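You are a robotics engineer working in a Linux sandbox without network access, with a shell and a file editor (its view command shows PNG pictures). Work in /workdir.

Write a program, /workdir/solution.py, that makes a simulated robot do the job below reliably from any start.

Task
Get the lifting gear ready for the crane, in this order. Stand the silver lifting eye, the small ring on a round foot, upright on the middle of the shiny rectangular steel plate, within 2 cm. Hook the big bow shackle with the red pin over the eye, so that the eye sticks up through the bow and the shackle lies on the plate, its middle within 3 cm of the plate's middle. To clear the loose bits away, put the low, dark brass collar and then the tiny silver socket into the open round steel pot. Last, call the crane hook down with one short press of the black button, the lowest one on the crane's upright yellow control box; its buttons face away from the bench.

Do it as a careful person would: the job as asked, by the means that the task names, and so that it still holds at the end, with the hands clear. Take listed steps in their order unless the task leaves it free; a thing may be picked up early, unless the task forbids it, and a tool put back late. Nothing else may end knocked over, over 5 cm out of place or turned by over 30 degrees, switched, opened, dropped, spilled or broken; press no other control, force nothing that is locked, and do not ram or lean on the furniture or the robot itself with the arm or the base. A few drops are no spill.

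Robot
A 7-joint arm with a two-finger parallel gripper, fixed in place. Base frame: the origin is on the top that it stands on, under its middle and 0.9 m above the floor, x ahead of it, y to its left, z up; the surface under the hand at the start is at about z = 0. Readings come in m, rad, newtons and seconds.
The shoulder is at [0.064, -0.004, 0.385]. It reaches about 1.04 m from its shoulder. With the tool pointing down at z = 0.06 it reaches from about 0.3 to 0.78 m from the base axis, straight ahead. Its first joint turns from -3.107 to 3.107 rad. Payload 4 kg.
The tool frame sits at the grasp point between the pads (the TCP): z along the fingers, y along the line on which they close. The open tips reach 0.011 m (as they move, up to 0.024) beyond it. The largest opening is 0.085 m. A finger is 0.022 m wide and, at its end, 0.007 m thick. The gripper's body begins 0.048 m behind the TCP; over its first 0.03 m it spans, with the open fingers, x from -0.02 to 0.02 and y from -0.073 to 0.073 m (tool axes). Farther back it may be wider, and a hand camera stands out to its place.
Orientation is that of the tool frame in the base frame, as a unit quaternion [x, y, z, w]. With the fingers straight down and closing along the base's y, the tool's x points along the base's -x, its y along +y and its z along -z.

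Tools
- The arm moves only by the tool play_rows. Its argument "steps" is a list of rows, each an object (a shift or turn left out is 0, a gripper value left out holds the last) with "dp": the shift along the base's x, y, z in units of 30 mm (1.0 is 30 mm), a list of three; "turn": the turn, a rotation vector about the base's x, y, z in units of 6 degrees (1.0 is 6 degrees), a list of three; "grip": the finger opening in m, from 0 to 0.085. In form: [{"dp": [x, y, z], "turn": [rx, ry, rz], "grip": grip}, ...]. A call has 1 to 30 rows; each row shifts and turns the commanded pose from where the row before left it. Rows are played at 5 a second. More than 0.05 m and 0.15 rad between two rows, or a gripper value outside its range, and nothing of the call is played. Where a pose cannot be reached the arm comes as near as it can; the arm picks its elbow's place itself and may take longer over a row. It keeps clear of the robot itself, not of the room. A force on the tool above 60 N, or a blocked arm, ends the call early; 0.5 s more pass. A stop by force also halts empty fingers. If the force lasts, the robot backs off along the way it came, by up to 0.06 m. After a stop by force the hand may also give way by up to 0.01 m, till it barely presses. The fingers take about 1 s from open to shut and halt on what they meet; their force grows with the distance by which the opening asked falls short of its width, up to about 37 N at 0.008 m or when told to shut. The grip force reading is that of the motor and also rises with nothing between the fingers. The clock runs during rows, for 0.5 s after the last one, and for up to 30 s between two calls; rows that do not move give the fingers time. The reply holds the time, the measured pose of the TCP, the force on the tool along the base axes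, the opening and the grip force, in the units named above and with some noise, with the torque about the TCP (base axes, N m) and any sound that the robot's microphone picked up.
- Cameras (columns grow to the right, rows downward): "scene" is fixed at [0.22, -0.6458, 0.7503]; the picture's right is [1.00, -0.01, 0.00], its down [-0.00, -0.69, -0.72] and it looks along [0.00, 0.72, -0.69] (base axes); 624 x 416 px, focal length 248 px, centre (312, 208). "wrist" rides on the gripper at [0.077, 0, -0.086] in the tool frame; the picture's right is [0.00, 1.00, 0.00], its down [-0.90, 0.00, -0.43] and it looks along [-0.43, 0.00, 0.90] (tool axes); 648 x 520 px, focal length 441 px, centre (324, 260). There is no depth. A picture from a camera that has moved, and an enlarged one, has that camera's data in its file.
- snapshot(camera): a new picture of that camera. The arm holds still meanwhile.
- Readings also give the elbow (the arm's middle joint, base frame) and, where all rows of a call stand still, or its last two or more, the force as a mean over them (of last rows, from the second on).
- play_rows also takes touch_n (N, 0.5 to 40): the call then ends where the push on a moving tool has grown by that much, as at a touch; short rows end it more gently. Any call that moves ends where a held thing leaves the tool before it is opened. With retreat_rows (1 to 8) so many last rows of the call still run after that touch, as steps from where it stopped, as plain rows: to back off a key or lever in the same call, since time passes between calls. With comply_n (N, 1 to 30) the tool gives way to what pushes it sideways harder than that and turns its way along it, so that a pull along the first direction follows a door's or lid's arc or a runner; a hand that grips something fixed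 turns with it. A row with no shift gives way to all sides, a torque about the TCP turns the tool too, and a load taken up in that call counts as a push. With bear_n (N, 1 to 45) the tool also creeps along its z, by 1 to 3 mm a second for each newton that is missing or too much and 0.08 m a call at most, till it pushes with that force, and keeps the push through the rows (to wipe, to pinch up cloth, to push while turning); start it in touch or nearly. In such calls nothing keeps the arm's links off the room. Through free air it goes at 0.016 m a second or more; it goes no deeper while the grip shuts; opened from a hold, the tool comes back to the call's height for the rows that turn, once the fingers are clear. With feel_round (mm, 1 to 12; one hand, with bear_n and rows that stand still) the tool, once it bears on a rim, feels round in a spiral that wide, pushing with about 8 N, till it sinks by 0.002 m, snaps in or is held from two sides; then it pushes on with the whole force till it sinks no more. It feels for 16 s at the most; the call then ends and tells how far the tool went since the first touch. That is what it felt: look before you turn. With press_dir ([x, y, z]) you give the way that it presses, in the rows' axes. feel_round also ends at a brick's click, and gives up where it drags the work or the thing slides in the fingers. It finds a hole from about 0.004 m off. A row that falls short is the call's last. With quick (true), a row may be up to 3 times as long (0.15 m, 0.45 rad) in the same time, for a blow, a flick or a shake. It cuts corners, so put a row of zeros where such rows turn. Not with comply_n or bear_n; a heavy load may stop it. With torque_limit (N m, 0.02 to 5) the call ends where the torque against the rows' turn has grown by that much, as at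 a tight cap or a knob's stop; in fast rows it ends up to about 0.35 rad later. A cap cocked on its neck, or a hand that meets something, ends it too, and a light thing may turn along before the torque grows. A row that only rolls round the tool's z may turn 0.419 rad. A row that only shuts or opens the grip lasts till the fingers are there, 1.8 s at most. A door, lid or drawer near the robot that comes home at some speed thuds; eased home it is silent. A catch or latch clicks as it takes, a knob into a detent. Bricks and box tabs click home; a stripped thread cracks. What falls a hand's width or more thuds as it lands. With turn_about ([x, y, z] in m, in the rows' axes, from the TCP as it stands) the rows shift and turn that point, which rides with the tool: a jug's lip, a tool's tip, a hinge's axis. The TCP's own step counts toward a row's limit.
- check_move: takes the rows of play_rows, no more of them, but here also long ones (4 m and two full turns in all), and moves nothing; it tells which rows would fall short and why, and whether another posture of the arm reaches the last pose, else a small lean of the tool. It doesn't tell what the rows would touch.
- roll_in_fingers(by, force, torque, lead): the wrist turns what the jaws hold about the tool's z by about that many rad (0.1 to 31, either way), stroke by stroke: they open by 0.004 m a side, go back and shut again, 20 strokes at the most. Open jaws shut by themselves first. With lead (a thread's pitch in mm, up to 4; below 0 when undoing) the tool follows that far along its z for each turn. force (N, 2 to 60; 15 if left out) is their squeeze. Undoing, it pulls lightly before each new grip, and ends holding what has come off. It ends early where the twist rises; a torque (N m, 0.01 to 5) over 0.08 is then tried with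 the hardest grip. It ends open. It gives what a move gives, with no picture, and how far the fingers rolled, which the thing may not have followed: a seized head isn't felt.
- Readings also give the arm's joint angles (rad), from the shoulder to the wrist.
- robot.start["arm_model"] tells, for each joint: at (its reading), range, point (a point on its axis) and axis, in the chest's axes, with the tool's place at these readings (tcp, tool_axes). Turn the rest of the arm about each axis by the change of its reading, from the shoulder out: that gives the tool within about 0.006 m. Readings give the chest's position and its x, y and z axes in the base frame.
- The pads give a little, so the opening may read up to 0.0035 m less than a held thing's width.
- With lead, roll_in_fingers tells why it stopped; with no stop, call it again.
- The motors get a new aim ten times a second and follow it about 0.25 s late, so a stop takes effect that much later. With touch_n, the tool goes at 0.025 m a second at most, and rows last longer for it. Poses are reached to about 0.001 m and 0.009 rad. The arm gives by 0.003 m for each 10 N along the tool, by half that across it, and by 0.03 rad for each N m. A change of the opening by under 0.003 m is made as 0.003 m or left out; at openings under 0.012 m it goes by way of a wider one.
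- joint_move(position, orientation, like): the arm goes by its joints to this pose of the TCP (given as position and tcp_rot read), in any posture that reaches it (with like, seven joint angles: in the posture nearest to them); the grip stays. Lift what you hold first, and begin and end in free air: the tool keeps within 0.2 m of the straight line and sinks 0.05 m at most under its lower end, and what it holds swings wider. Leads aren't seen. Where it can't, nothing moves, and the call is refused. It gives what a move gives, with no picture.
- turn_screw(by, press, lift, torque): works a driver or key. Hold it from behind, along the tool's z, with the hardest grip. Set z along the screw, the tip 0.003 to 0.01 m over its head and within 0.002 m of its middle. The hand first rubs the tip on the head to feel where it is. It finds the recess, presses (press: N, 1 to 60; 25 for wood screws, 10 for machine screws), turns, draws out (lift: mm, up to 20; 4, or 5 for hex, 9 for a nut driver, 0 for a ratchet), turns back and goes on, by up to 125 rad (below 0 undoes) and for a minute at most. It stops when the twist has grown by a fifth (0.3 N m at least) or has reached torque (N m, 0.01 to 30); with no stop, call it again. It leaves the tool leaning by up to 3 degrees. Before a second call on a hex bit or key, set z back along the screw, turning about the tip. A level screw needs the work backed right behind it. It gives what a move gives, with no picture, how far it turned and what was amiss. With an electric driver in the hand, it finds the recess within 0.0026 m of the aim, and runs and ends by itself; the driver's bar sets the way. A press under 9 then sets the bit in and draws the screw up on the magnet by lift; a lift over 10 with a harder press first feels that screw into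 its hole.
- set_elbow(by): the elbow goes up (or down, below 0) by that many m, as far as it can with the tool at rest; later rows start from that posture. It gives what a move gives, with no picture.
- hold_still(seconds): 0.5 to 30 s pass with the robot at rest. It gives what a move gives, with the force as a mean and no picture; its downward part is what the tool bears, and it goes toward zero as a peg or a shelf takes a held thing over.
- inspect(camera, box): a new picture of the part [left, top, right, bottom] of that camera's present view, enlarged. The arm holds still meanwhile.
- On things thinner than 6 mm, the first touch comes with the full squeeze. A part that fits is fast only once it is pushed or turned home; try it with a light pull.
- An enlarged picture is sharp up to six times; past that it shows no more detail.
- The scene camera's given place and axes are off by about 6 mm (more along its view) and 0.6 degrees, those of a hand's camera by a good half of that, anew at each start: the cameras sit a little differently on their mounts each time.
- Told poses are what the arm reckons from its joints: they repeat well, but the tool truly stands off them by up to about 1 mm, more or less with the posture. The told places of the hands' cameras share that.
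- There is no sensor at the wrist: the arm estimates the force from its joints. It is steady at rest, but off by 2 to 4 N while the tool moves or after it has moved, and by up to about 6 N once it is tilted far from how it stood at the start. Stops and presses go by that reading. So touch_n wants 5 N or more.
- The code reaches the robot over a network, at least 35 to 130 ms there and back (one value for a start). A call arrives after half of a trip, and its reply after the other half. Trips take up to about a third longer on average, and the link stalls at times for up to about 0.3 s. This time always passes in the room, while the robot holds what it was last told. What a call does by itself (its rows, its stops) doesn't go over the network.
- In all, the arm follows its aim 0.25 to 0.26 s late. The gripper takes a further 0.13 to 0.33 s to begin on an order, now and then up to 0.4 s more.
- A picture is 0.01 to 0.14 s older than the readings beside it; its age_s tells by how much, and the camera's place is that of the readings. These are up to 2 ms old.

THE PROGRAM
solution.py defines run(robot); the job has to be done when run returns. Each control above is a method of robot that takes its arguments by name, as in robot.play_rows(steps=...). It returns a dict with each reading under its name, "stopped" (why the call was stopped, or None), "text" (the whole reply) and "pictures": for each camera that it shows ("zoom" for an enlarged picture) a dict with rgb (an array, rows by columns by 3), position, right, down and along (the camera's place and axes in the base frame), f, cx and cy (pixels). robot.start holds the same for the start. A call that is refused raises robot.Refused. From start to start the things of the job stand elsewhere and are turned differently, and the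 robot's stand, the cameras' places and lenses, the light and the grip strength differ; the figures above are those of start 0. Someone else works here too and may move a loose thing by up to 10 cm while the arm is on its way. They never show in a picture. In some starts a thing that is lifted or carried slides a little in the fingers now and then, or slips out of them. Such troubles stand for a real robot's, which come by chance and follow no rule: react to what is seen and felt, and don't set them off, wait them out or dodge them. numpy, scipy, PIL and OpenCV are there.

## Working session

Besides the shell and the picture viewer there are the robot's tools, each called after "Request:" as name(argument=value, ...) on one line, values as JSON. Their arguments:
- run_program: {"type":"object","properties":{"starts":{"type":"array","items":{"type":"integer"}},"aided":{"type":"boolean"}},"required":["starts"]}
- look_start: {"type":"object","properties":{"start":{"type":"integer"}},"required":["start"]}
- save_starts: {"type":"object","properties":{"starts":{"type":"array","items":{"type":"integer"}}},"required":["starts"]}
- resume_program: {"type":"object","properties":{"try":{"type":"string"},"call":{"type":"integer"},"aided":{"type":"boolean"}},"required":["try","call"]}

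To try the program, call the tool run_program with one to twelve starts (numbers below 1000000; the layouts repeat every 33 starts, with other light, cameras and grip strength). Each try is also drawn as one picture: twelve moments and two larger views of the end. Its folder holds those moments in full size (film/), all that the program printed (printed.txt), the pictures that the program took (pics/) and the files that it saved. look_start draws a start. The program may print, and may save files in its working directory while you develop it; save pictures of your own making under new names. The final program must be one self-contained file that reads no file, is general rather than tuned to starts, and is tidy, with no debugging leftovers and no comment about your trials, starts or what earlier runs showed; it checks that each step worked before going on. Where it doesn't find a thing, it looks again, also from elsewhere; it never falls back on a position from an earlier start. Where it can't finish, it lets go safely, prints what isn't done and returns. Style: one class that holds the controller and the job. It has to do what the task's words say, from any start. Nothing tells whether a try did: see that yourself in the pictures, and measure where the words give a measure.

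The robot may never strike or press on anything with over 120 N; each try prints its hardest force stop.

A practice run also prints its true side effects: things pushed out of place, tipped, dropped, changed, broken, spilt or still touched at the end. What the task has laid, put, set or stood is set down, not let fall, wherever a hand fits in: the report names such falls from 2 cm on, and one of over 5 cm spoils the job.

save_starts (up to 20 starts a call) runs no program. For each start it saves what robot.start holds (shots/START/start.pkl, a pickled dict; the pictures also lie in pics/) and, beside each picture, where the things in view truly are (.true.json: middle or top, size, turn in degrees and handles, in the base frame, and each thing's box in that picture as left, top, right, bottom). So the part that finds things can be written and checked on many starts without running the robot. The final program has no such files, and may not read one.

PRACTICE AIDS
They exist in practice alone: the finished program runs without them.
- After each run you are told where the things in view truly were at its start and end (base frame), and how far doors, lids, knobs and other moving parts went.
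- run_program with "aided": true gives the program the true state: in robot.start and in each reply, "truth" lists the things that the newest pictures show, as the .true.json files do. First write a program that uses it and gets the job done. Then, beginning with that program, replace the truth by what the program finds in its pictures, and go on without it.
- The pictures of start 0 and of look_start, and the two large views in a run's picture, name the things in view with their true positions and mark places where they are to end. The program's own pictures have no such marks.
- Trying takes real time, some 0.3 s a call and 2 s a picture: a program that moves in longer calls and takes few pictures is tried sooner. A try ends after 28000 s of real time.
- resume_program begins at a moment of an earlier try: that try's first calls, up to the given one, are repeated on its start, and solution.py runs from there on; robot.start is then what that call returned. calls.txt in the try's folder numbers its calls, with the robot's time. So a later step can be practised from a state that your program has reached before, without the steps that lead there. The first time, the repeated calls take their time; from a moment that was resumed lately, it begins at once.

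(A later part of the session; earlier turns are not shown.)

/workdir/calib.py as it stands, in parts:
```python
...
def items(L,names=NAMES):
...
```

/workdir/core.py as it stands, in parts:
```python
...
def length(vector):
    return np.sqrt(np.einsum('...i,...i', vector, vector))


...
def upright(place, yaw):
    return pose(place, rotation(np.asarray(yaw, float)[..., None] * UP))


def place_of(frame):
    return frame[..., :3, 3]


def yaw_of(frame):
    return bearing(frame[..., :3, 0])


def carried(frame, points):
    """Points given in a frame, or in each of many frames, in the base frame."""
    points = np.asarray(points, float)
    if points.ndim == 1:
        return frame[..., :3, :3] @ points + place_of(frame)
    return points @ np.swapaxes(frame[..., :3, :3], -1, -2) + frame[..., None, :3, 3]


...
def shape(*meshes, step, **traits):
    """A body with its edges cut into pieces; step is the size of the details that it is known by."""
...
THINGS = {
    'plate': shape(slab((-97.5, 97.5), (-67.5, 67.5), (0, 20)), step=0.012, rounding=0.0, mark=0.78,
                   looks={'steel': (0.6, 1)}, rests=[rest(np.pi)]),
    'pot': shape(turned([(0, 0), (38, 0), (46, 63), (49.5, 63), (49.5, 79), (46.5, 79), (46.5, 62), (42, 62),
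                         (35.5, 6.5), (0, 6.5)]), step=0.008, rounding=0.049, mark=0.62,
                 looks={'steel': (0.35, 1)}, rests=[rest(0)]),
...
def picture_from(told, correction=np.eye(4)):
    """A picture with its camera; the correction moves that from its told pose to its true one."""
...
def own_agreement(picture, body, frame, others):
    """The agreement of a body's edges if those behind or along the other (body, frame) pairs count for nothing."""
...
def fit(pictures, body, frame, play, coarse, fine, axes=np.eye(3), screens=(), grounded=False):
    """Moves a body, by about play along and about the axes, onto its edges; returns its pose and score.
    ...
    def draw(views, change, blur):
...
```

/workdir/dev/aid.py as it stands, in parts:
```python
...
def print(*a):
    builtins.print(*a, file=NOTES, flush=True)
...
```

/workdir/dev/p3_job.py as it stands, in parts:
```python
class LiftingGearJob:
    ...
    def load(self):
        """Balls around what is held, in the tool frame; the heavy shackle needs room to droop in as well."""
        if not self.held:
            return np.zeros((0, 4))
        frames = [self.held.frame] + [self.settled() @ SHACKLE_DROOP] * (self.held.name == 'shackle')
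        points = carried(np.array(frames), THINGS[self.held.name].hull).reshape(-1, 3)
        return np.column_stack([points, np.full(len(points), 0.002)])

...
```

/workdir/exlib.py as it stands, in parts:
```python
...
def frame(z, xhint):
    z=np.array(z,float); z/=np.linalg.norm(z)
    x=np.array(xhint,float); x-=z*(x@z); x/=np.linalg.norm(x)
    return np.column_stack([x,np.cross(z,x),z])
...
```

View /workdir/view/m.png

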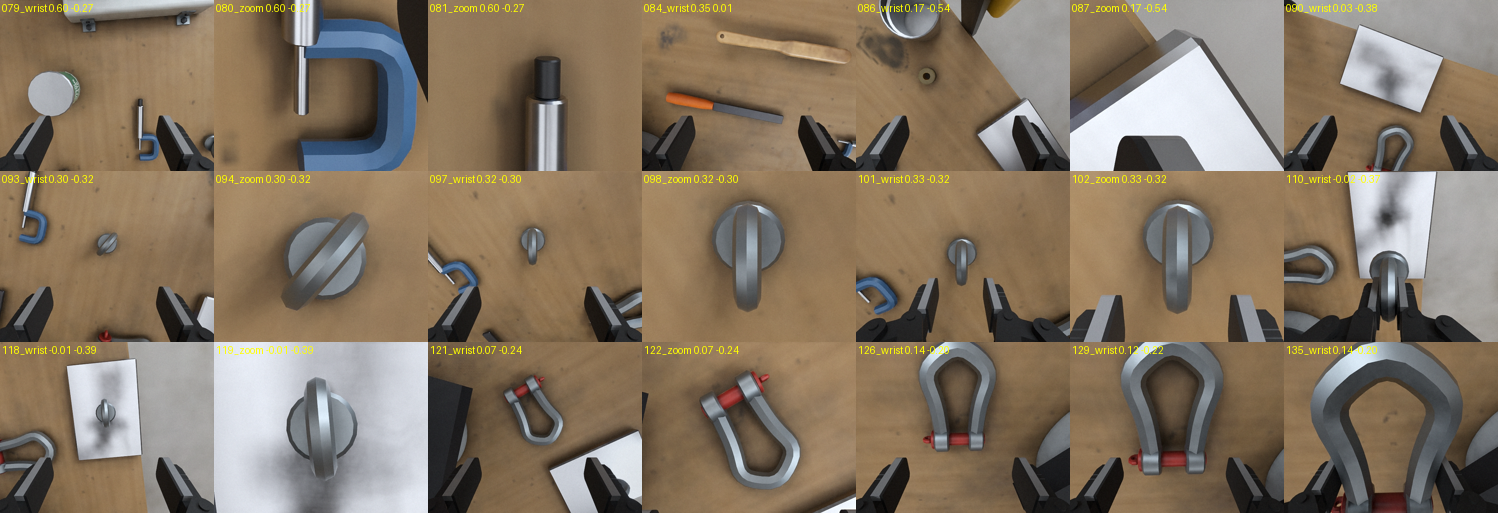

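```bash
cd /workdir; cat rl.py; cat ed.py; cat build.sh; cat dev/wrap.py; cat runs/029_start5009/pics/087_zoom.json; cat strict.py | head -60
```

```text
"""Helpers to load a logged run."""
import pickle,glob,numpy as np,cv2,os
import core as S
from mont import mont
def load(d):
    d=glob.glob(f'runs/{d}*')[0] if not os.path.isdir(d) else d
    calls=pickle.load(open(d+'/log.pkl','rb')); return d,calls
def told(d,calls,i,cam=None):
    name,k,r,st=calls[i]; cam=cam or list(r['pictures'])[0]
    files=[f for f in sorted(glob.glob(f'{d}/pics/*.png')) if '/000_' not in f]; ids=[j for j,c in enumerate(calls) if j and c[2] and c[2]['pictures']]
    p=dict(r['pictures'][cam]); p['rgb']=cv2.imread(files[ids.index(i)] if i else f'{d}/pics/000_{cam}.png')[:,:,::-1].copy(); return p
def pic(d,calls,i):
    name,k,r,st=calls[i]; t=told(d,calls,i)
    corr=st['hand']@st['camera_error']@np.linalg.inv(st['hand']) if k['camera']=='wrist' else np.eye(4)
    p=S.picture_from(t,corr); p.rgb=t['rgb']; p.camera=k['camera']; return p
def draw(im,p,body,frame,col=(0,0,255)):
    pts,_,_=S.outline(p,body,frame)
    for q in S.pixels_of(p,S.carried(frame,pts)): cv2.circle(im,(int(round(q[0])),int(round(q[1]))),1,col,-1)
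def show(d,calls,ids,cols=3,scale=1,things=True,out='view/m.png'):
    ims=[]
    for i in ids:
        while not (calls[i][2] and calls[i][2]['pictures']): i-=1
        p=pic(d,calls,i); im=p.rgb[:,:,::-1].copy(); st=calls[min(i+1,len(calls)-1)][3] or calls[i][3]
        if things:
            for n,f in st['things'].items(): draw(im,p,S.THINGS[n],f)
            if st['held']: draw(im,p,S.THINGS[st['held']['name']],st['hand']@st['held']['frame'],(0,255,0))
            if st['box'] is not None: draw(im,p,S.BOX,st['box'],(255,0,0))
        cv2.putText(im,str(i),(5,25),0,0.8,(0,255,255),2); ims.append(cv2.resize(im,None,fx=scale,fy=scale,interpolation=cv2.INTER_AREA))
    cv2.imwrite(out,mont(ims,cols))
if __name__=='__main__':
    import sys
    d,c=load(sys.argv[1]); ids=[int(a) for a in sys.argv[2:] if a.isdigit()]
    show(d,c,ids,cols=min(len(ids),3) if len(ids)!=4 else 2,scale=1 if len(ids)<=4 else 0.7,things='raw' not in sys.argv)
G,M,V,J,P='dev/p1_geometry.py','dev/p2_models.py','dev/p2_vision.py','dev/p3_job.py','dev/p4_steps.py'
def sub(f,a,b,n=1):
    s=open(f).read(); assert s.count(a)==n,(f,a,s.count(a)); open(f,'w').write(s.replace(a,b))
def between(f,a,b,new):
    s=open(f).read(); i=s.index(a); k=s.index(b,i) if b else len(s); open(f,'w').write(s[:i]+new+s[k:])
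#!/bin/bash
# build.sh [final]
cd /workdir/dev
if [ "$1" = final ]; then tail=p5_entry.py; else tail=wrap.py; fi
cat p1_geometry.py p2_models.py p2_vision.py p3_job.py p4_steps.py > ../core.py
cat ../core.py $tail > ../solution.py
cd .. && python -c "import ast;ast.parse(open('solution.py').read())" && wc -l solution.py


import pickle, time, traceback
NOTES = open('notes.txt', 'w')
NAMES = {'plate': 'jig plate', 'eye': 'lifting eye', 'shackle': 'big bow shackle', 'pot': 'oil pot', 'collar': 'brass collar', 'socket': 'socket'}
LAST = {}
_fit, _looks, _leak = fit, looks_right, leak
def leak(*a):
    LAST['leak'] = r = _leak(*a); return r
def fit(*a, **k):
    LAST['fit'] = r = _fit(*a, **k); LAST.setdefault('fits', []).append(r); return r
def looks_right(*a):
    LAST['looks'] = r = _looks(*a); return r
def mm(v): return np.round(np.asarray(v) * 1000).astype(int).tolist()
class Recorder:
    def __init__(s, robot):
        s.robot, s.start, s.Refused, s.calls, s.truth, s.job = robot, robot.start, robot.Refused, [], {}, None
        s.keep(robot.start, 'start', {})
    def keep(s, r, name, k):
        c = dict(r); c['pictures'] = {n: {a: b for a, b in p.items() if a != 'rgb'} for n, p in (r.get('pictures') or {}).items()}
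        j = s.job
        state = j and dict(hand=j.hand, opening=j.opening, things=dict(j.things), box=j.box, camera_error=j.camera_error, wood=j.wood, held=j.held and dict(vars(j.held)))
        s.calls.append((name, k, c, state))
        for t in r.get('truth') or []:
            o = s.truth.get(t['name'])
            if j and o and t['name'] in NAMES.values() and not (j.held and NAMES[j.held.name] == t['name']) and np.linalg.norm(np.array(o['centre']) - t['centre']) > 0.012:
                j.note('MOVED', t['name'], mm(o['centre']), mm(t['centre']), t.get('yaw'), t.get('tilt'))
            s.truth[t['name']] = t
        if j and r.get('heard'): j.note('heard', r['heard'])
        if j and r.get('stopped'): j.note('stopped', r['stopped'][:50], np.round(r['force'], 1).tolist())
    def __getattr__(s, name):
        def call(**k):
            try: r = getattr(s.robot, name)(**k)
            except s.Refused as e:
                s.job.note('REFUSED', name, e); s.calls.append((name, k, None, None)); raise
            s.keep(r, name, k); return r
        return call
class Logged(LiftingGearJob):
    def __init__(s, robot):
        super().__init__(robot); robot.job = s; s.t0 = time.process_time()
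    def note(s, *a):
        print('%3d t%.0f c%.0f' % (len(s.robot.calls) - 1, s.reply['time'], time.process_time() - s.t0), *a, file=NOTES, flush=True)
    def err(s, name, frame):
        t = s.robot.truth.get(NAMES[name])
        if not t: return 'at %s yaw %.0f tilt %.0f' % (mm(place_of(frame)), np.degrees(yaw_of(frame)), np.degrees(np.arccos(min(1, frame[2, 2]))))
        h = {'plate': 0.01, 'eye': 0.031, 'shackle': 0.014, 'pot': 0.04, 'collar': 0.01, 'socket': 0.014}[name]
        c = carried(frame, [-0.0075 * 0 * (name == 'shackle'), 0, h]); per = THINGS[name].rests[0].period
        return 'err %s yaw %.0f tilt %.0f/%s' % (mm(c - t['centre']), np.degrees(wrapped(yaw_of(frame) - np.radians(t['yaw']), per)) if per else 0, np.degrees(np.arccos(min(1, frame[2, 2]))), t.get('tilt'))
    def confirm(s, picture, name, guess, *a):
        LAST.clear(); r = super().confirm(picture, name, guess, *a)
        if 'fit' in LAST:
            f = s.things[name] if r else LAST['fits'][0][0]
            s.note('  confirm', name, r, '/'.join('%.2f' % x[1] for x in LAST['fits']), '' if LAST.get('looks', True) else 'LOOKS', 'leak %.2f' % LAST['leak'] if 'leak' in LAST else '', s.err(name, f))
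        else: s.note('  confirm', name, 'hidden')
        return r
    def sight_box(s, picture, doubt):
        r = super().sight_box(picture, doubt); f, sc = LAST['fit']
        t = s.robot.truth.get('crane hoist down button'); k = s.robot.truth.get('big bow shackle')
        s.note('  box', picture.camera, r, '%.2f' % sc, mm(place_of(f)), '%.1f' % np.degrees(yaw_of(f)), 'err', t and mm((carried(f, [0, 0, 0.16]) - t['centre']) @ f[:3, :3]))
        return r
    def inspect_load(s):
        LAST.clear(); super().inspect_load(); LAST.setdefault('fits', [])
        s.note('  load', s.held.name, '/'.join('%.2f' % x[1] for x in LAST['fits']), mm(place_of(s.held.frame)), s.err(s.held.name, s.hand @ s.held.frame), 'op', s.opening)
    def choose(s, *a, **k):
        r = super().choose(*a, **k); who = traceback.extract_stack()[-2].name
        if r is None: s.note('  NO PLAN', who)
        elif who != 'view': s.note('  plan', who, np.round(r.parameters, 2).tolist())
        return r
    def travel(s, goal):
        r = super().travel(goal); e = length(place_of(s.hand) - place_of(goal))
        if not r or e > 0.004: s.note('  TRAVEL', r, 'off', mm(e), np.round(to_polar(goal), 2).tolist(), np.round(s.reply['joint angles'], 1).tolist())
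        return r
    def lower(s, *last):
        r = super().lower(*last); s.note('  lowered', mm(r), np.round(s.reply['force'], 1).tolist()); return r
def _logged(name):
    def method(s, *a, **k):
        s.note(name, *[x for x in a if isinstance(x, (str, list)) and len(str(x)) < 70])
        try: return getattr(LiftingGearJob, name)(s, *a, **k)
        except RuntimeError as e:
            if not getattr(e, 'told', 0): s.note('SETBACK', e); e.told = 1
            raise
    setattr(Logged, name, method)
for _n in 'get_bearings seek look_at grasp bring let_go put_aside recover stand_eye draw_out_shackle hook_shackle put_in_pot move_pot_from put_pot_back drag trace call_hook'.split(): _logged(_n)
def run(robot):
    rec = Recorder(robot); job = Logged(rec)
    try: job.run()
    except Exception:
        job.note(traceback.format_exc()); raise
    finally:
        job.note('END', [d for _, d, _ in job.steps()])
        pickle.dump(rec.calls, open('log.pkl', 'wb'))
{"position": [0.1826, -0.5869, 0.3312], "right": [-0.9937, -0.1109, 0.0121], "down": [-0.1083, 0.9857, 0.1295], "along": [-0.0263, 0.1273, -0.9915], "f": 2635.3, "cx": -787.7, "cy": -131.5, "age_s": 0.119}"""For each new find of a toppled thing in the logs: the clutter rule's figures."""
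import sys,glob,re,numpy as np,core as S,rl,disc,swept
for d in sum([sorted(glob.glob('runs/'+a+'*')) for a in sys.argv[1:]],[]):
    try: L=[l for l in open(d+'/notes.txt') if re.search(r'confirm (socket|collar|eye) True.*leak.*tilt ([5-9]\d|1\d\d)',l)]
    except OSError: continue
    if not L: continue
    d,c=rl.load(d)
    for l in L[:3]:
        i=int(l.split()[0]); n=l.split()[4]
        try:
            f=c[i+1][3]['things'][n]; j=disc.job_at(d,c,i); j.unswept,j.clutter=swept.swept(d,c,max(k for k in range(i+1) if c[k][0]=='snapshot'))
            p=j.take_picture(); b=S.THINGS[n]; bare=j.bare_in(p,j.wood,[o for o in j.things if o!=n])
            print(d[5:],i,n,'room %.3f strict %.2f'%(j.rooms(S.carried(f,b.middle)[None]*[1,1,0],0)[1],S.leak(p,bare,b,f,np.inf)),j.stands_out(p,n,f,0.7),l[l.index('err'):].strip(),flush=True)
        except Exception as e: print(d,i,'?',repr(e))
```

```bash
cd /workdir; cat dev/p1_geometry.py | sed -n 1,80p; ls; ls shots | wc -l
```

```text
"""Gets the lifting gear ready for the crane.

Things are found by fitting their outlines to camera pictures. Every hand pose and every
way between two poses is chosen for reach and for clearance from what has been seen.
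Poses are 4 x 4 matrices in the base frame; lengths are in metres, angles in radians.
"""
from contextlib import suppress
from types import SimpleNamespace

import cv2
import numpy as np
from scipy.spatial.transform import Rotation

UP = np.array([0.0, 0.0, 1.0])
RANDOM = np.random.default_rng(0)
ROUNDS, PATIENCE = 40, 6

# The arm and the hand.
SHOULDER = np.array([0.06, 0.0, 0.385])
WRIST_TO_TCP = 0.3095
WRIST_SPAN = (0.247, 0.715)
EASY_ANGLES = np.array([2.6, 1.7, 1.6, 2.6, 1.1, 1.75, 2.6])
ARM_RADIUS = 0.06
CAMERA_PLACE = np.array([0.077, 0.0, -0.086])
CAMERA_AXES = np.array([[0.0, 1.0, 0.0], [-0.9025, 0.0, -0.4307], [-0.4307, 0.0, 0.9025]]).T
OPEN = 0.085
CARRY_HEIGHT = 0.04
POLAR_WEIGHTS = np.array([0.5, 1, 1, 0.12, 0.25, 0.25])
TUCKED = ([0.2, 0.12, -1, -0.2, -0.3], [0.4, 0.3, 1, 0.2, 0.3])
POLAR_SCATTER = np.array([0.35, 0.18, 0.12, 0.6, 0.45, 0.45])
ROW_SHIFT, ROW_TURN, ROWS_PER_CALL = 0.03, np.radians(6), 30


# ---------------------------------------------------------------- poses

def level(angle):
    """Level unit vectors that point at the given angles."""
    angle = np.asarray(angle, float)
    return np.stack([np.cos(angle), np.sin(angle), np.zeros_like(angle)], -1)


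def bearing(vector):
    return np.arctan2(vector[..., 1], vector[..., 0])


def wrapped(angle, period=2 * np.pi):
    return (angle + period / 2) % period - period / 2


def length(vector):
    return np.sqrt(np.einsum('...i,...i', vector, vector))


def unit(vector):
    return vector / np.maximum(length(vector), 1e-9)[..., None]


def rotation(vector):
    vector = np.array(vector, float)
    return Rotation.from_rotvec(vector.reshape(-1, 3)).as_matrix().reshape(vector.shape + (3,))


def pose(place, axes=np.eye(3)):
    place = np.asarray(place, float)
    result = np.zeros(np.broadcast_shapes(place.shape[:-1], axes.shape[:-2]) + (4, 4))
    result[..., :3, :3], result[..., :3, 3], result[..., 3, 3] = axes, place, 1
    return result


def upright(place, yaw):
    return pose(place, rotation(np.asarray(yaw, float)[..., None] * UP))


def place_of(frame):
    return frame[..., :3, 3]


def yaw_of(frame):
    return bearing(frame[..., :3, 0])

an.py
bor.py
boxopt.py
boxtruth.py
build.sh
calib.pkl
calib.py
calib_pad.pkl
calls.py
core.py
data.py
dev
dev_old
disc.py
ed.py
evalset.py
exlib.py
fin.py
fm.py
fp.py
fuzz.py
hem.py
hem2.py
ikfit.py
kin.py
leaks.py
lk.py
m2.py
m3.py
meas.py
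meshopt.py
mkset.py
mont.py
notes.txt
o1.txt
o2.txt
off.py
pics
r1.pkl
r2.pkl
reconf.py
reload.py
rl.py
runs
scores.py
set.pkl
shots
showlog.py
solution.py
start0
strict.py
swept.py
t1.py
t2.py
t3.py
t4.py
t5.py
t6.py
t7.py
t8.py
t9.py
top.py
truth.py
view
vis.py
73
```

```bash
cd /workdir; mv mont.py pm.py; cat > mont.py <<'E'
import numpy as np,cv2
def mont(ims,cols):
    h=max(i.shape[0] for i in ims); w=max(i.shape[1] for i in ims)
    out=np.zeros((h*((len(ims)+cols-1)//cols),w*cols,3),np.uint8)
    for k,i in enumerate(ims): out[k//cols*h:k//cols*h+i.shape[0],k%cols*w:k%cols*w+i.shape[1]]=i
    return out
E
cat disc.py; cat reconf.py | head -50; cat > f9.py <<'E'
import json,numpy as np,cv2,core as S,rl
from mont import mont
d='runs/029_start5009/pics/'
def P(n):
    t=json.load(open(d+n+'.json')); t['rgb']=cv2.imread(d+n+'.png')[:,:,::-1].copy(); p=S.picture_from(t); p.rgb=t['rgb']; return p
pl=S.THINGS['plate']; so=S.THINGS['socket']
w=P('090_wrist'); 
best=max((S.fit([w],pl,S.upright([0.015,-0.418,0],y),(0.02,0.02,0,0,0,0.3),0.004,0.0012) for y in np.arange(0,3.14,0.4)),key=lambda r:r[1]); print(best[1],S.place_of(best[0]),S.yaw_of(best[0]))
plate=best[0]; ims=[]
corner=S.carried(plate,pl.hull); corner=corner[np.argmin(S.length(corner-[0.08,-0.5,0.02]))]; print(corner)
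for n in ['087_zoom','194_zoom','198_zoom','202_zoom','207_zoom','224_zoom']:
    p=P(n); res=[]
    for y in np.arange(0,6.28,0.35):
        g=S.upright(corner+(S.place_of(plate)*[1,1,0]+[0,0,0.02]-corner)*0.12,y)@so.rests[1].frame
        res.append(S.fit([p],so,g,(0.008,0.008,0,0,0,0.2),0.3*so.step,0.1*so.step))
    f,s=max(res,key=lambda r:r[1])
    pf,ps=S.fit([p],pl,plate,(0.003,0.003,0,0,0,0),0.002,0.0012)
    print(n,'%.2f'%s,S.place_of(f).round(3),'own %.2f'%S.own_agreement(p,so,f,[(pl,plate)]), 'plate off',(S.place_of(pf)-S.place_of(plate)).round(4))
    im=p.rgb[:,:,::-1].copy(); rl.draw(im,p,so,f); rl.draw(im,p,pl,plate,(0,255,0)); ims.append(cv2.resize(im,None,fx=.75,fy=.75))
cv2.imwrite('view/m.png',mont(ims,3))
E
export OMP_NUM_THREADS=1; python f9.py
```

```text
"""Offline: stage-one discovery on the wide wrist pictures of logged aided runs."""
import sys,time
from rl import *
from types import SimpleNamespace as NS
NAMES = {'plate': 'jig plate', 'eye': 'lifting eye', 'shackle': 'big bow shackle', 'pot': 'oil pot', 'collar': 'brass collar', 'socket': 'socket'}
class Stub:
    def __init__(s,d,c): s.d,s.c,s.i=d,c,0; s.start=c[0][2]
    def snapshot(s,camera): return {'pictures':{camera:told(s.d,s.c,s.i)}}
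    def inspect(s,camera,box): return {'pictures':{'zoom':told(s.d,s.c,s.i)}}
def job_at(d,c,i):
    r=Stub(d,c); r.i=i; j=S.LiftingGearJob(r); st=c[i][3]
    j.hand=st['hand']; j.reply=dict(j.reply,opening=st['opening']); j.things=dict(st['things']); j.box=st['box']; j.camera_error=st['camera_error']; j.wood=st['wood']; j.held=st['held'] and NS(**st['held'])
    return j
def truth_at(c,i):
    T={}
    for k in list(range(len(c)-1,i,-1))+list(range(i+1)):
        for t in (c[k][2] or {}).get('truth') or []: T[t['name']]=t
    return T
if __name__=='__main__':
  for run in sys.argv[2:]:
    d,c=load(run); last=None
    for i,(name,k,r,st) in enumerate(c):
        if name!='snapshot' or k['camera']!='wrist' or st['wood'] is None or st['held'] or st['hand'][2,3]<0.2: continue
        j=job_at(d,c,i); p=j.take_picture(); T=truth_at(c,i); j.things={}
        if sys.argv[1]=='upset': j.upset={'eye','socket','collar'}
        out=[]
        for n in S.THINGS:
            if NAMES[n] not in T: continue
            ctr=np.array(T[NAMES[n]]['centre']); b=S.THINGS[n]
            tf=S.upright(ctr-[0,0,b.size[2]/2],np.radians(T[NAMES[n]]['yaw']))
            vis=S.sample(p.clear,S.pixels_of(p,S.carried(tf,b.hull))).mean()
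            C=j.candidates(p,n); bare=j.bare_in(p,j.wood,())
            s=''.join('T' if S.length((S.carried(f,b.middle)-ctr)[:2])<0.015 else 'f' for f in C)
            if 'f' in s or (vis>0.9 and 'T' not in s): out.append('%s(%.1f):%s'%(n,vis,s)+''.join(' [%s %.2f]'%(np.round(S.carried(np.linalg.inv(j.box),S.place_of(f))[:2],2),S.leak(p,bare,b,f)) for f,x in zip(C[:2],s) if x=='f'))
        print(run,i,*out,flush=True)
"""Re-runs every logged confirm with the present code and compares."""
import sys,re; sys.path.insert(0,'/workdir')
from disc import *
from collections import defaultdict
st=defaultdict(list)
for d in sorted(sum([glob.glob(f'runs/{a}*') for a in sys.argv[1:]],[])):
    d,c=load(d); upset=set(); seen=0
    for l in open(d+'/notes.txt'):
        m=re.match(r' *(\d+) \S+ \S+ +(?:load|SETBACK the) (\w+)',l)
        if m: upset.add(m.group(2))
        m=re.match(r' *(\d+) .*confirm (\w+) True.*tilt (\d+)/(\d+)',l)
        if not m: continue
        i=int(m.group(1)); n=m.group(2)
        if n not in upset or c[i][0]!='inspect' or (i>160 and '020_start124' in d): continue
        j=job_at(d,c,i); j.upset=upset; p=j.take_picture(part=[1]); j.enlarged=lambda *a:p
        T=truth_at(c,i)[NAMES[n]]; k=j.things.get(n); b=S.THINGS[n]
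        after=c[i+1][3]['things'].get(n)
        if after is None: continue
        g=k if k is not None and S.gap(k,after)<0.012 and 'leak' not in l else S.laid(b,after,0)
        ok=j.confirm(p,n,g); f=j.things.get(n)
        h={'plate': 0.01, 'eye': 0.031, 'shackle': 0.014, 'pot': 0.04, 'collar': 0.01, 'socket': 0.014}[n]
        e=lambda f:np.round(1000*(S.carried(f,[0,0,h])-T['centre'])).astype(int).tolist(); t=lambda f:int(np.degrees(np.arccos(min(1,f[2,2]))))
        if not ok or max(map(abs,e(f)))>4 or abs(t(f)-T['tilt'])>8: print(d[5:],i,n,ok,ok and (e(f),t(f)),'was',e(after),t(after),'true',T['tilt'],T['centre'][2],flush=True)
        st[n].append(bool(ok))
print({n:(sum(v),len(v)) for n,v in st.items()})
0.9863130186286984 [ 0.01631758 -0.41329924  0.        ] 2.306969169409119
[ 0.03176416 -0.53087434  0.02      ]
087_zoom 0.39 [ 0.049 -0.504  0.029] own 0.01 plate off [-0.0024 -0.0014  0.    ]
194_zoom 0.49 [ 0.02  -0.505  0.029] own -0.01 plate off [ 0.0007 -0.0036  0.    ]
198_zoom 0.50 [ 0.019 -0.507  0.029] own 0.02 plate off [ 0.0023 -0.0023  0.    ]
202_zoom 0.48 [ 0.018 -0.507  0.029] own -0.01 plate off [ 0.0022 -0.0026  0.    ]
207_zoom 0.49 [ 0.019 -0.507  0.029] own 0.00 plate off [ 0.0022 -0.0029  0.    ]
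224_zoom 0.47 [ 0.019 -0.507  0.029] own -0.01 plate off [ 0.003  -0.0017  0.    ]
```

View /workdir/view/m.png

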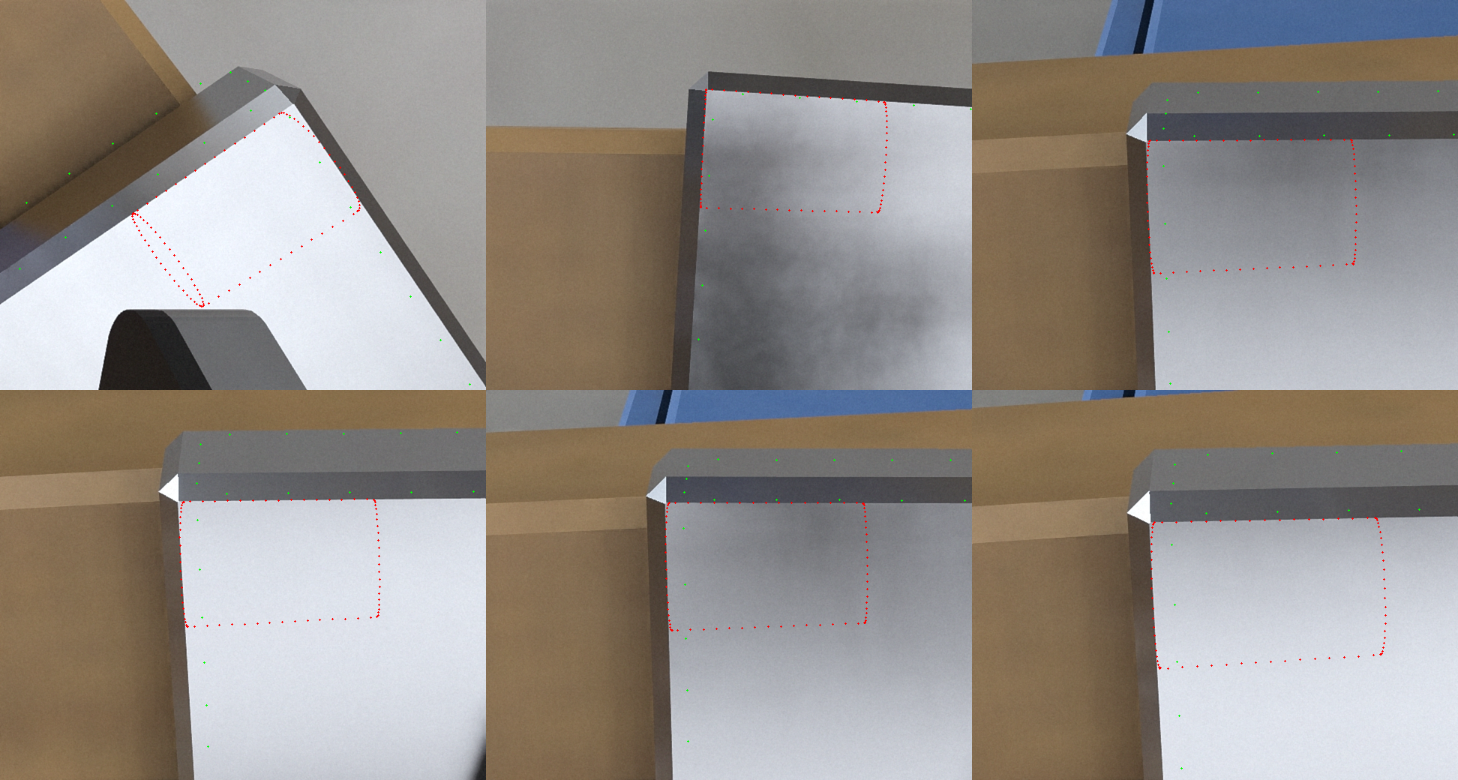

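```bash
cd /workdir; ./build.sh
```

```text
1722 solution.py
```

Request:
run_program(starts=[5009], aided=true)

```text
start 5009: the program ran to its end; ended at 267 s after 178 calls; force stops 0; side effects: none; picture: runs/030_start5009/film.png
truly, at the start (base frame, m): lifting eye middle [0.33, -0.336, 0.031], turned -73.0 degrees; jig plate middle [0.015, -0.418, 0.01], turned 132.0 degrees; big bow shackle middle [0.1, -0.244, 0.014], turned -135.0 degrees; brass collar middle [0.253, -0.563, 0.01], turned -135.0 degrees; oil pot middle [0.274, -0.677, 0.04], turned 73.0 degrees
truly, at the end (base frame, m): lifting eye middle [0.014, -0.417, 0.051], turned -48.0 degrees; jig plate middle [0.015, -0.418, 0.01], turned 132.0 degrees; big bow shackle middle [0.022, -0.426, 0.034], turned 132.0 degrees; oil pot middle [0.273, -0.678, 0.04], turned 73.0 degrees; crane hoist down button middle [0.117, -0.743, 0.16], slid to -0.0 (shut 0.0, open 0.005); crane hoist up button middle [0.117, -0.743, 0.23], slid to -0.0 (shut 0.0, open 0.005); crane emergency stop middle [0.098, -0.762, 0.31], slid to 0.0 (shut 0.0, open 0.012)
truly, parts that move: crane emergency stop slides from 0 (shut) to 12 (open) mm: 0 at the start, 0 to 0 on the way, 0 at the end; dot marker mark button slides from 0 (shut) to 5 (open) mm: -0 at the start, -0 to -0 on the way, -0 at the end; dot marker stylus slides from 0 (shut) to 58 (open) mm: 0 at the start, 0 to 0 on the way, 0 at the end; dot marker power switch turns from 0 (shut) to 90 (open) degrees: 0 at the start, 0 to 0 on the way, 0 at the end; crane hoist down button slides from 0 (shut) to 5 (open) mm: -0 at the start, -0 to -0 on the way, -0 at the end; crane hoist up button slides from 0 (shut)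 to 5 (open) mm: -0 at the start, -0 to -0 on the way, -0 at the end
```

```bash
cd /workdir; sed -n 1,60p runs/030_start5009/notes.txt; tail -3 runs/030_start5009/notes.txt; cat > views.py <<'E'
"""How many views the first search took, and where the things lie in the box frame."""
import glob,re,sys,pickle,numpy as np,core as S
from collections import Counter
rows={}
for d in sorted(glob.glob('runs/02[0-8]*')+glob.glob('runs/01[5-9]*')+glob.glob('runs/03*')):
    try: L=open(d+'/notes.txt').read().split('\n'); c=pickle.load(open(d+'/log.pkl','rb'))
    except Exception: continue
    a=[int(l.split()[0]) for l in L if ' seek [' in l and "'plate', 'pot'" in l]; b=[int(l.split()[0]) for l in L if l.endswith('stand_eye')]
    if not a or not b: continue
    n=sum(c[i][0]=='snapshot' for i in range(a[0],b[0]+1)); st=c[min(b[0]+1,len(c)-1)][3]
    s=int(d.split('start')[1]); rows.setdefault(s%33,[]).append((n,st))
for k in sorted(rows):
    st=rows[k][-1][1]; ahead=S.SHOULDER*[1,1,0]+0.4*st['box'][:3,0]
    print(k,[n for n,_ in rows[k]],{n[:3]:round(float(S.length(S.place_of(f)-ahead)),2) for n,f in st['things'].items()})
E
python views.py
```

```text
  0 t0 c0 get_bearings
  6 t10 c1   box scene True 0.79 [117, -803, 0] -45.3 err None
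 11 t24 c2   box wrist True 0.81 [116, -742, 0] -46.0 err None
 11 t24 c2 seek ['plate', 'pot', 'shackle', 'eye', 'collar', 'socket']
 14 t28 c6   confirm eye True 0.83  leak 0.00 err [0, 3, 0] yaw -1 tilt 0/0
 16 t35 c7   confirm plate True 0.92  leak 0.01 err [1, 4, 0] yaw 0 tilt 0/0
 17 t35 c8   confirm shackle True 0.82  leak 0.00 err [-1, 2, 0] yaw -0 tilt 0/3
 22 t45 c10   confirm socket False 0.33   err [72, 563, 0] yaw 0 tilt 0/0
 25 t50 c11   confirm pot True 0.74  leak 0.01 err [-1, 4, 0] yaw 0 tilt 0/0
 26 t50 c11   confirm collar True 0.80  leak 0.02 err [-1, 2, 0] yaw 0 tilt 0/0
 27 t50 c12   confirm socket True 0.57  leak 0.00 err [-1, 4, 0] yaw 0 tilt 0/0
 27 t50 c12 stand_eye
 27 t50 c12 look_at plate
 29 t54 c12   confirm plate True 0.97/0.98   err [0, 1, 0] yaw 0 tilt 0/0
 29 t54 c12 look_at eye
 32 t57 c13   confirm eye True 0.82/0.82   err [0, 2, 0] yaw -0 tilt 0/0
 32 t57 c13 grasp eye
 33 t58 c14   plan plan_grasp [-0.0, -0.0, 0.0, 1.43]
 36 t64 c14   confirm eye True 0.81/0.82   err [-1, 2, 0] yaw -0 tilt 0/0
 40 t66 c14   confirm eye True 0.81/0.82   err [-1, 2, 0] yaw -0 tilt 0/0
 43 t71 c14 stopped stopped in row 10: the held thing left the tool; t [0.9, -0.6, 0.0]
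 43 t74 c14 SETBACK the eye slipped out of the fingers
 43 t74 c14 recover
 45 t76 c14 stand_eye
 45 t76 c14 look_at plate
 47 t80 c14   confirm plate True 0.96/0.96   err [-1, 2, 0] yaw 0 tilt 0/0
 47 t80 c14 look_at eye
 47 t80 c14 seek ['eye']
 50 t84 c18   confirm eye True 0.83  leak 0.00 err [-2, 2, 0] yaw 1 tilt 0/0
 53 t89 c19   confirm eye True 0.83/0.83   err [-2, 2, 0] yaw 1 tilt 0/0
 53 t89 c19 grasp eye
 54 t91 c20   plan plan_grasp [-0.0, 0.01, -0.0, 1.71]
 57 t94 c20   confirm eye True 0.81/0.81   err [-1, 1, 0] yaw 1 tilt 0/0
 61 t96 c20   confirm eye True 0.82/0.82   err [-1, 2, 0] yaw 1 tilt 0/0
 65 t105 c20   load eye  [-1, 0, 52] err [-1, 2, 0] yaw 0 tilt 1/0 op 0.0128
 65 t105 c20 bring plate
 65 t105 c21   plan plan_setting [0.0, 0.0, 0.0, 1.0]
 66 t111 c21   load eye  [-1, 0, 52] err [-1, 2, -1] yaw 1 tilt 1/1 op 0.0128
 67 t111 c21   confirm plate True 0.93/0.93   err [-1, 2, 0] yaw 0 tilt 0/0
 69 t117 c21 stopped stopped in row 8: the force on the tool changed by [1.2, -0.8, -2.8]
 69 t119 c21   lowered 0 [1.2, -0.8, -2.8]
 69 t119 c21 let_go
 72 t123 c21 look_at eye plate
 75 t125 c22   confirm eye True 0.83/0.83   err [0, 2, 0] yaw -0 tilt 0/0
 75 t125 c22   confirm plate True 0.97/0.97   err [-2, 2, 0] yaw -0 tilt 0/0
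 75 t125 c22 hook_shackle
 75 t125 c22 look_at shackle
 77 t129 c22   confirm shackle True 0.83/0.83   err [-2, 0, 0] yaw -0 tilt 0/3
 77 t129 c23   plan plan_grasp [-0.0, -0.05, -0.04, 0.98]
 77 t129 c23 grasp shackle
 78 t131 c24   plan plan_grasp [0.0, -0.05, -0.04, 0.71]
 80 t138 c24   confirm shackle True 0.82/0.82   err [0, 2, 0] yaw 0 tilt 0/3
 83 t140 c24   confirm shackle True 0.84/0.84   err [-1, 2, 0] yaw -0 tilt 0/3
 88 t149 c24   load shackle 0.79/0.79/0.79/0.41 [26, 0, 18] err [1, 2, -1] yaw 0 tilt 1/3 op 0.0752
 88 t149 c24 bring eye
 88 t149 c25   plan plan_setting [-0.0, -0.0, 0.0, 0.53]
 90 t155 c26   load shackle 0.73/0.74/0.74/0.35 [26, 0, 18] err [1, 0, -1] yaw -0 tilt 3/1 op 0.0752
 92 t155 c27   confirm eye True 0.66/0.66/0.66/0.33/0.40/0.56/0.53/0.32/0.35   err [0, 1, 0] yaw -0 tilt 0/0
 94 t158 c27   load shackle 0.73/0.74/0.74/0.36 [26, 0, 18] err [1, 0, -1] yaw -0 tilt 3/0 op 0.0752
 96 t158 c27   confirm eye True 0.72/0.73   err [1, 0, 0] yaw -0 tilt 0/0
174 t258 c39   plan plan_press [-2.31, -0.27, 1.22]
177 t263 c39 heard click
178 t267 c39 END [np.True_, np.True_, np.True_, np.True_, True, True]
0 [4, 4, 4, 4] {'pla': 0.14, 'sha': 0.19, 'eye': 0.13, 'col': 0.16, 'soc': 0.28, 'pot': 0.33}
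1 [7, 7, 5, 5, 7] {'eye': 0.2, 'col': 0.28, 'pla': 0.38, 'sha': 0.17, 'soc': 0.35, 'pot': 0.39}
2 [3, 7, 5, 7] {'eye': 0.07, 'col': 0.14, 'pla': 0.29, 'sha': 0.14, 'pot': 0.34, 'soc': 0.35}
3 [9, 3] {'pla': 0.3, 'sha': 0.1, 'eye': 0.11, 'col': 0.2, 'pot': 0.41, 'soc': 0.4}
4 [9, 5, 5] {'pla': 0.29, 'sha': 0.18, 'eye': 0.07, 'soc': 0.27, 'pot': 0.47, 'col': 0.37}
5 [5, 5, 5, 6] {'pla': 0.16, 'sha': 0.22, 'eye': 0.18, 'col': 0.19, 'soc': 0.12, 'pot': 0.44}
6 [12, 4] {'pla': 0.05, 'sha': 0.23, 'eye': 0.14, 'col': 0.24, 'soc': 0.18, 'pot': 0.42}
7 [4, 4, 4] {'pla': 0.24, 'sha': 0.12, 'eye': 0.27, 'col': 0.29, 'pot': 0.38, 'soc': 0.42}
8 [10, 9, 19, 16] {'sha': 0.15, 'col': 0.1, 'pot': 0.48, 'pla': 0.3, 'eye': 0.29, 'soc': 0.26}
9 [6] {'sha': 0.09, 'eye': 0.12, 'col': 0.16, 'pla': 0.33, 'pot': 0.32, 'soc': 0.44}
10 [7, 5] {'pla': 0.1, 'sha': 0.18, 'col': 0.12, 'soc': 0.18, 'pot': 0.45, 'eye': 0.3}
11 [4] {'pla': 0.16, 'sha': 0.17, 'eye': 0.18, 'col': 0.01, 'soc': 0.27, 'pot': 0.38}
12 [5] {'sha': 0.15, 'eye': 0.23, 'col': 0.02, 'pot': 0.37, 'soc': 0.32, 'pla': 0.32}
13 [7] {'pla': 0.11, 'sha': 0.26, 'eye': 0.11, 'col': 0.12, 'soc': 0.31, 'pot': 0.46}
14 [5, 5, 6] {'pla': 0.06, 'sha': 0.3, 'eye': 0.3, 'pot': 0.47, 'col': 0.45, 'soc': 0.37}
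15 [4, 5] {'sha': 0.17, 'eye': 0.04, 'col': 0.23, 'soc': 0.29, 'pot': 0.36, 'pla': 0.33}
16 [7] {'pla': 0.05, 'sha': 0.28, 'eye': 0.29, 'soc': 0.29, 'col': 0.32, 'pot': 0.43}
17 [5, 5] {'pla': 0.09, 'pot': 0.23, 'eye': 0.33, 'col': 0.16, 'soc': 0.22, 'sha': 0.35}
18 [4, 4] {'sha': 0.04, 'eye': 0.1, 'col': 0.25, 'pot': 0.36, 'soc': 0.32, 'pla': 0.31}
19 [5, 6, 7] {'pla': 0.27, 'pot': 0.18, 'eye': 0.02, 'col': 0.27, 'sha': 0.17, 'soc': 0.28}
20 [6, 6] {'pla': 0.15, 'pot': 0.18, 'eye': 0.34, 'col': 0.38, 'soc': 0.15, 'sha': 0.46}
21 [6] {'eye': 0.09, 'col': 0.12, 'soc': 0.49, 'sha': 0.2, 'pla': 0.26, 'pot': 0.3}
22 [5, 11, 4] {'pla': 0.21, 'sha': 0.14, 'eye': 0.08, 'pot': 0.43, 'col': 0.3, 'soc': 0.37}
23 [3, 11, 11] {'sha': 0.12, 'eye': 0.15, 'soc': 0.24, 'pla': 0.29, 'col': 0.42, 'pot': 0.5}
24 [11, 7, 4] {'pla': 0.28, 'sha': 0.14, 'eye': 0.01, 'col': 0.2, 'pot': 0.35, 'soc': 0.46}
25 [7, 5, 5] {'sha': 0.07, 'eye': 0.09, 'col': 0.22, 'soc': 0.08, 'pot': 0.33, 'pla': 0.32}
26 [6, 6, 7, 6] {'eye': 0.05, 'pla': 0.35, 'sha': 0.24, 'pot': 0.39, 'col': 0.29, 'soc': 0.47}
27 [4, 7] {'pla': 0.18, 'sha': 0.15, 'col': 0.14, 'eye': 0.19, 'pot': 0.45, 'soc': 0.33}
28 [4, 7] {'sha': 0.16, 'eye': 0.05, 'soc': 0.17, 'col': 0.33, 'pla': 0.28, 'pot': 0.24}
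29 [27, 7, 6] {'sha': 0.17, 'eye': 0.07, 'col': 0.17, 'pla': 0.36, 'soc': 0.36, 'pot': 0.24}
30 [6, 10] {'sha': 0.02, 'soc': 0.15, 'pla': 0.29, 'eye': 0.24, 'col': 0.37, 'pot': 0.38}
31 [8, 8] {'eye': 0.16, 'col': 0.29, 'sha': 0.24, 'pla': 0.31, 'soc': 0.47, 'pot': 0.48}
32 [4, 4, 3, 7, 7] {'pla': 0.25, 'sha': 0.14, 'eye': 0.01, 'col': 0.13, 'soc': 0.4, 'pot': 0.4}
```

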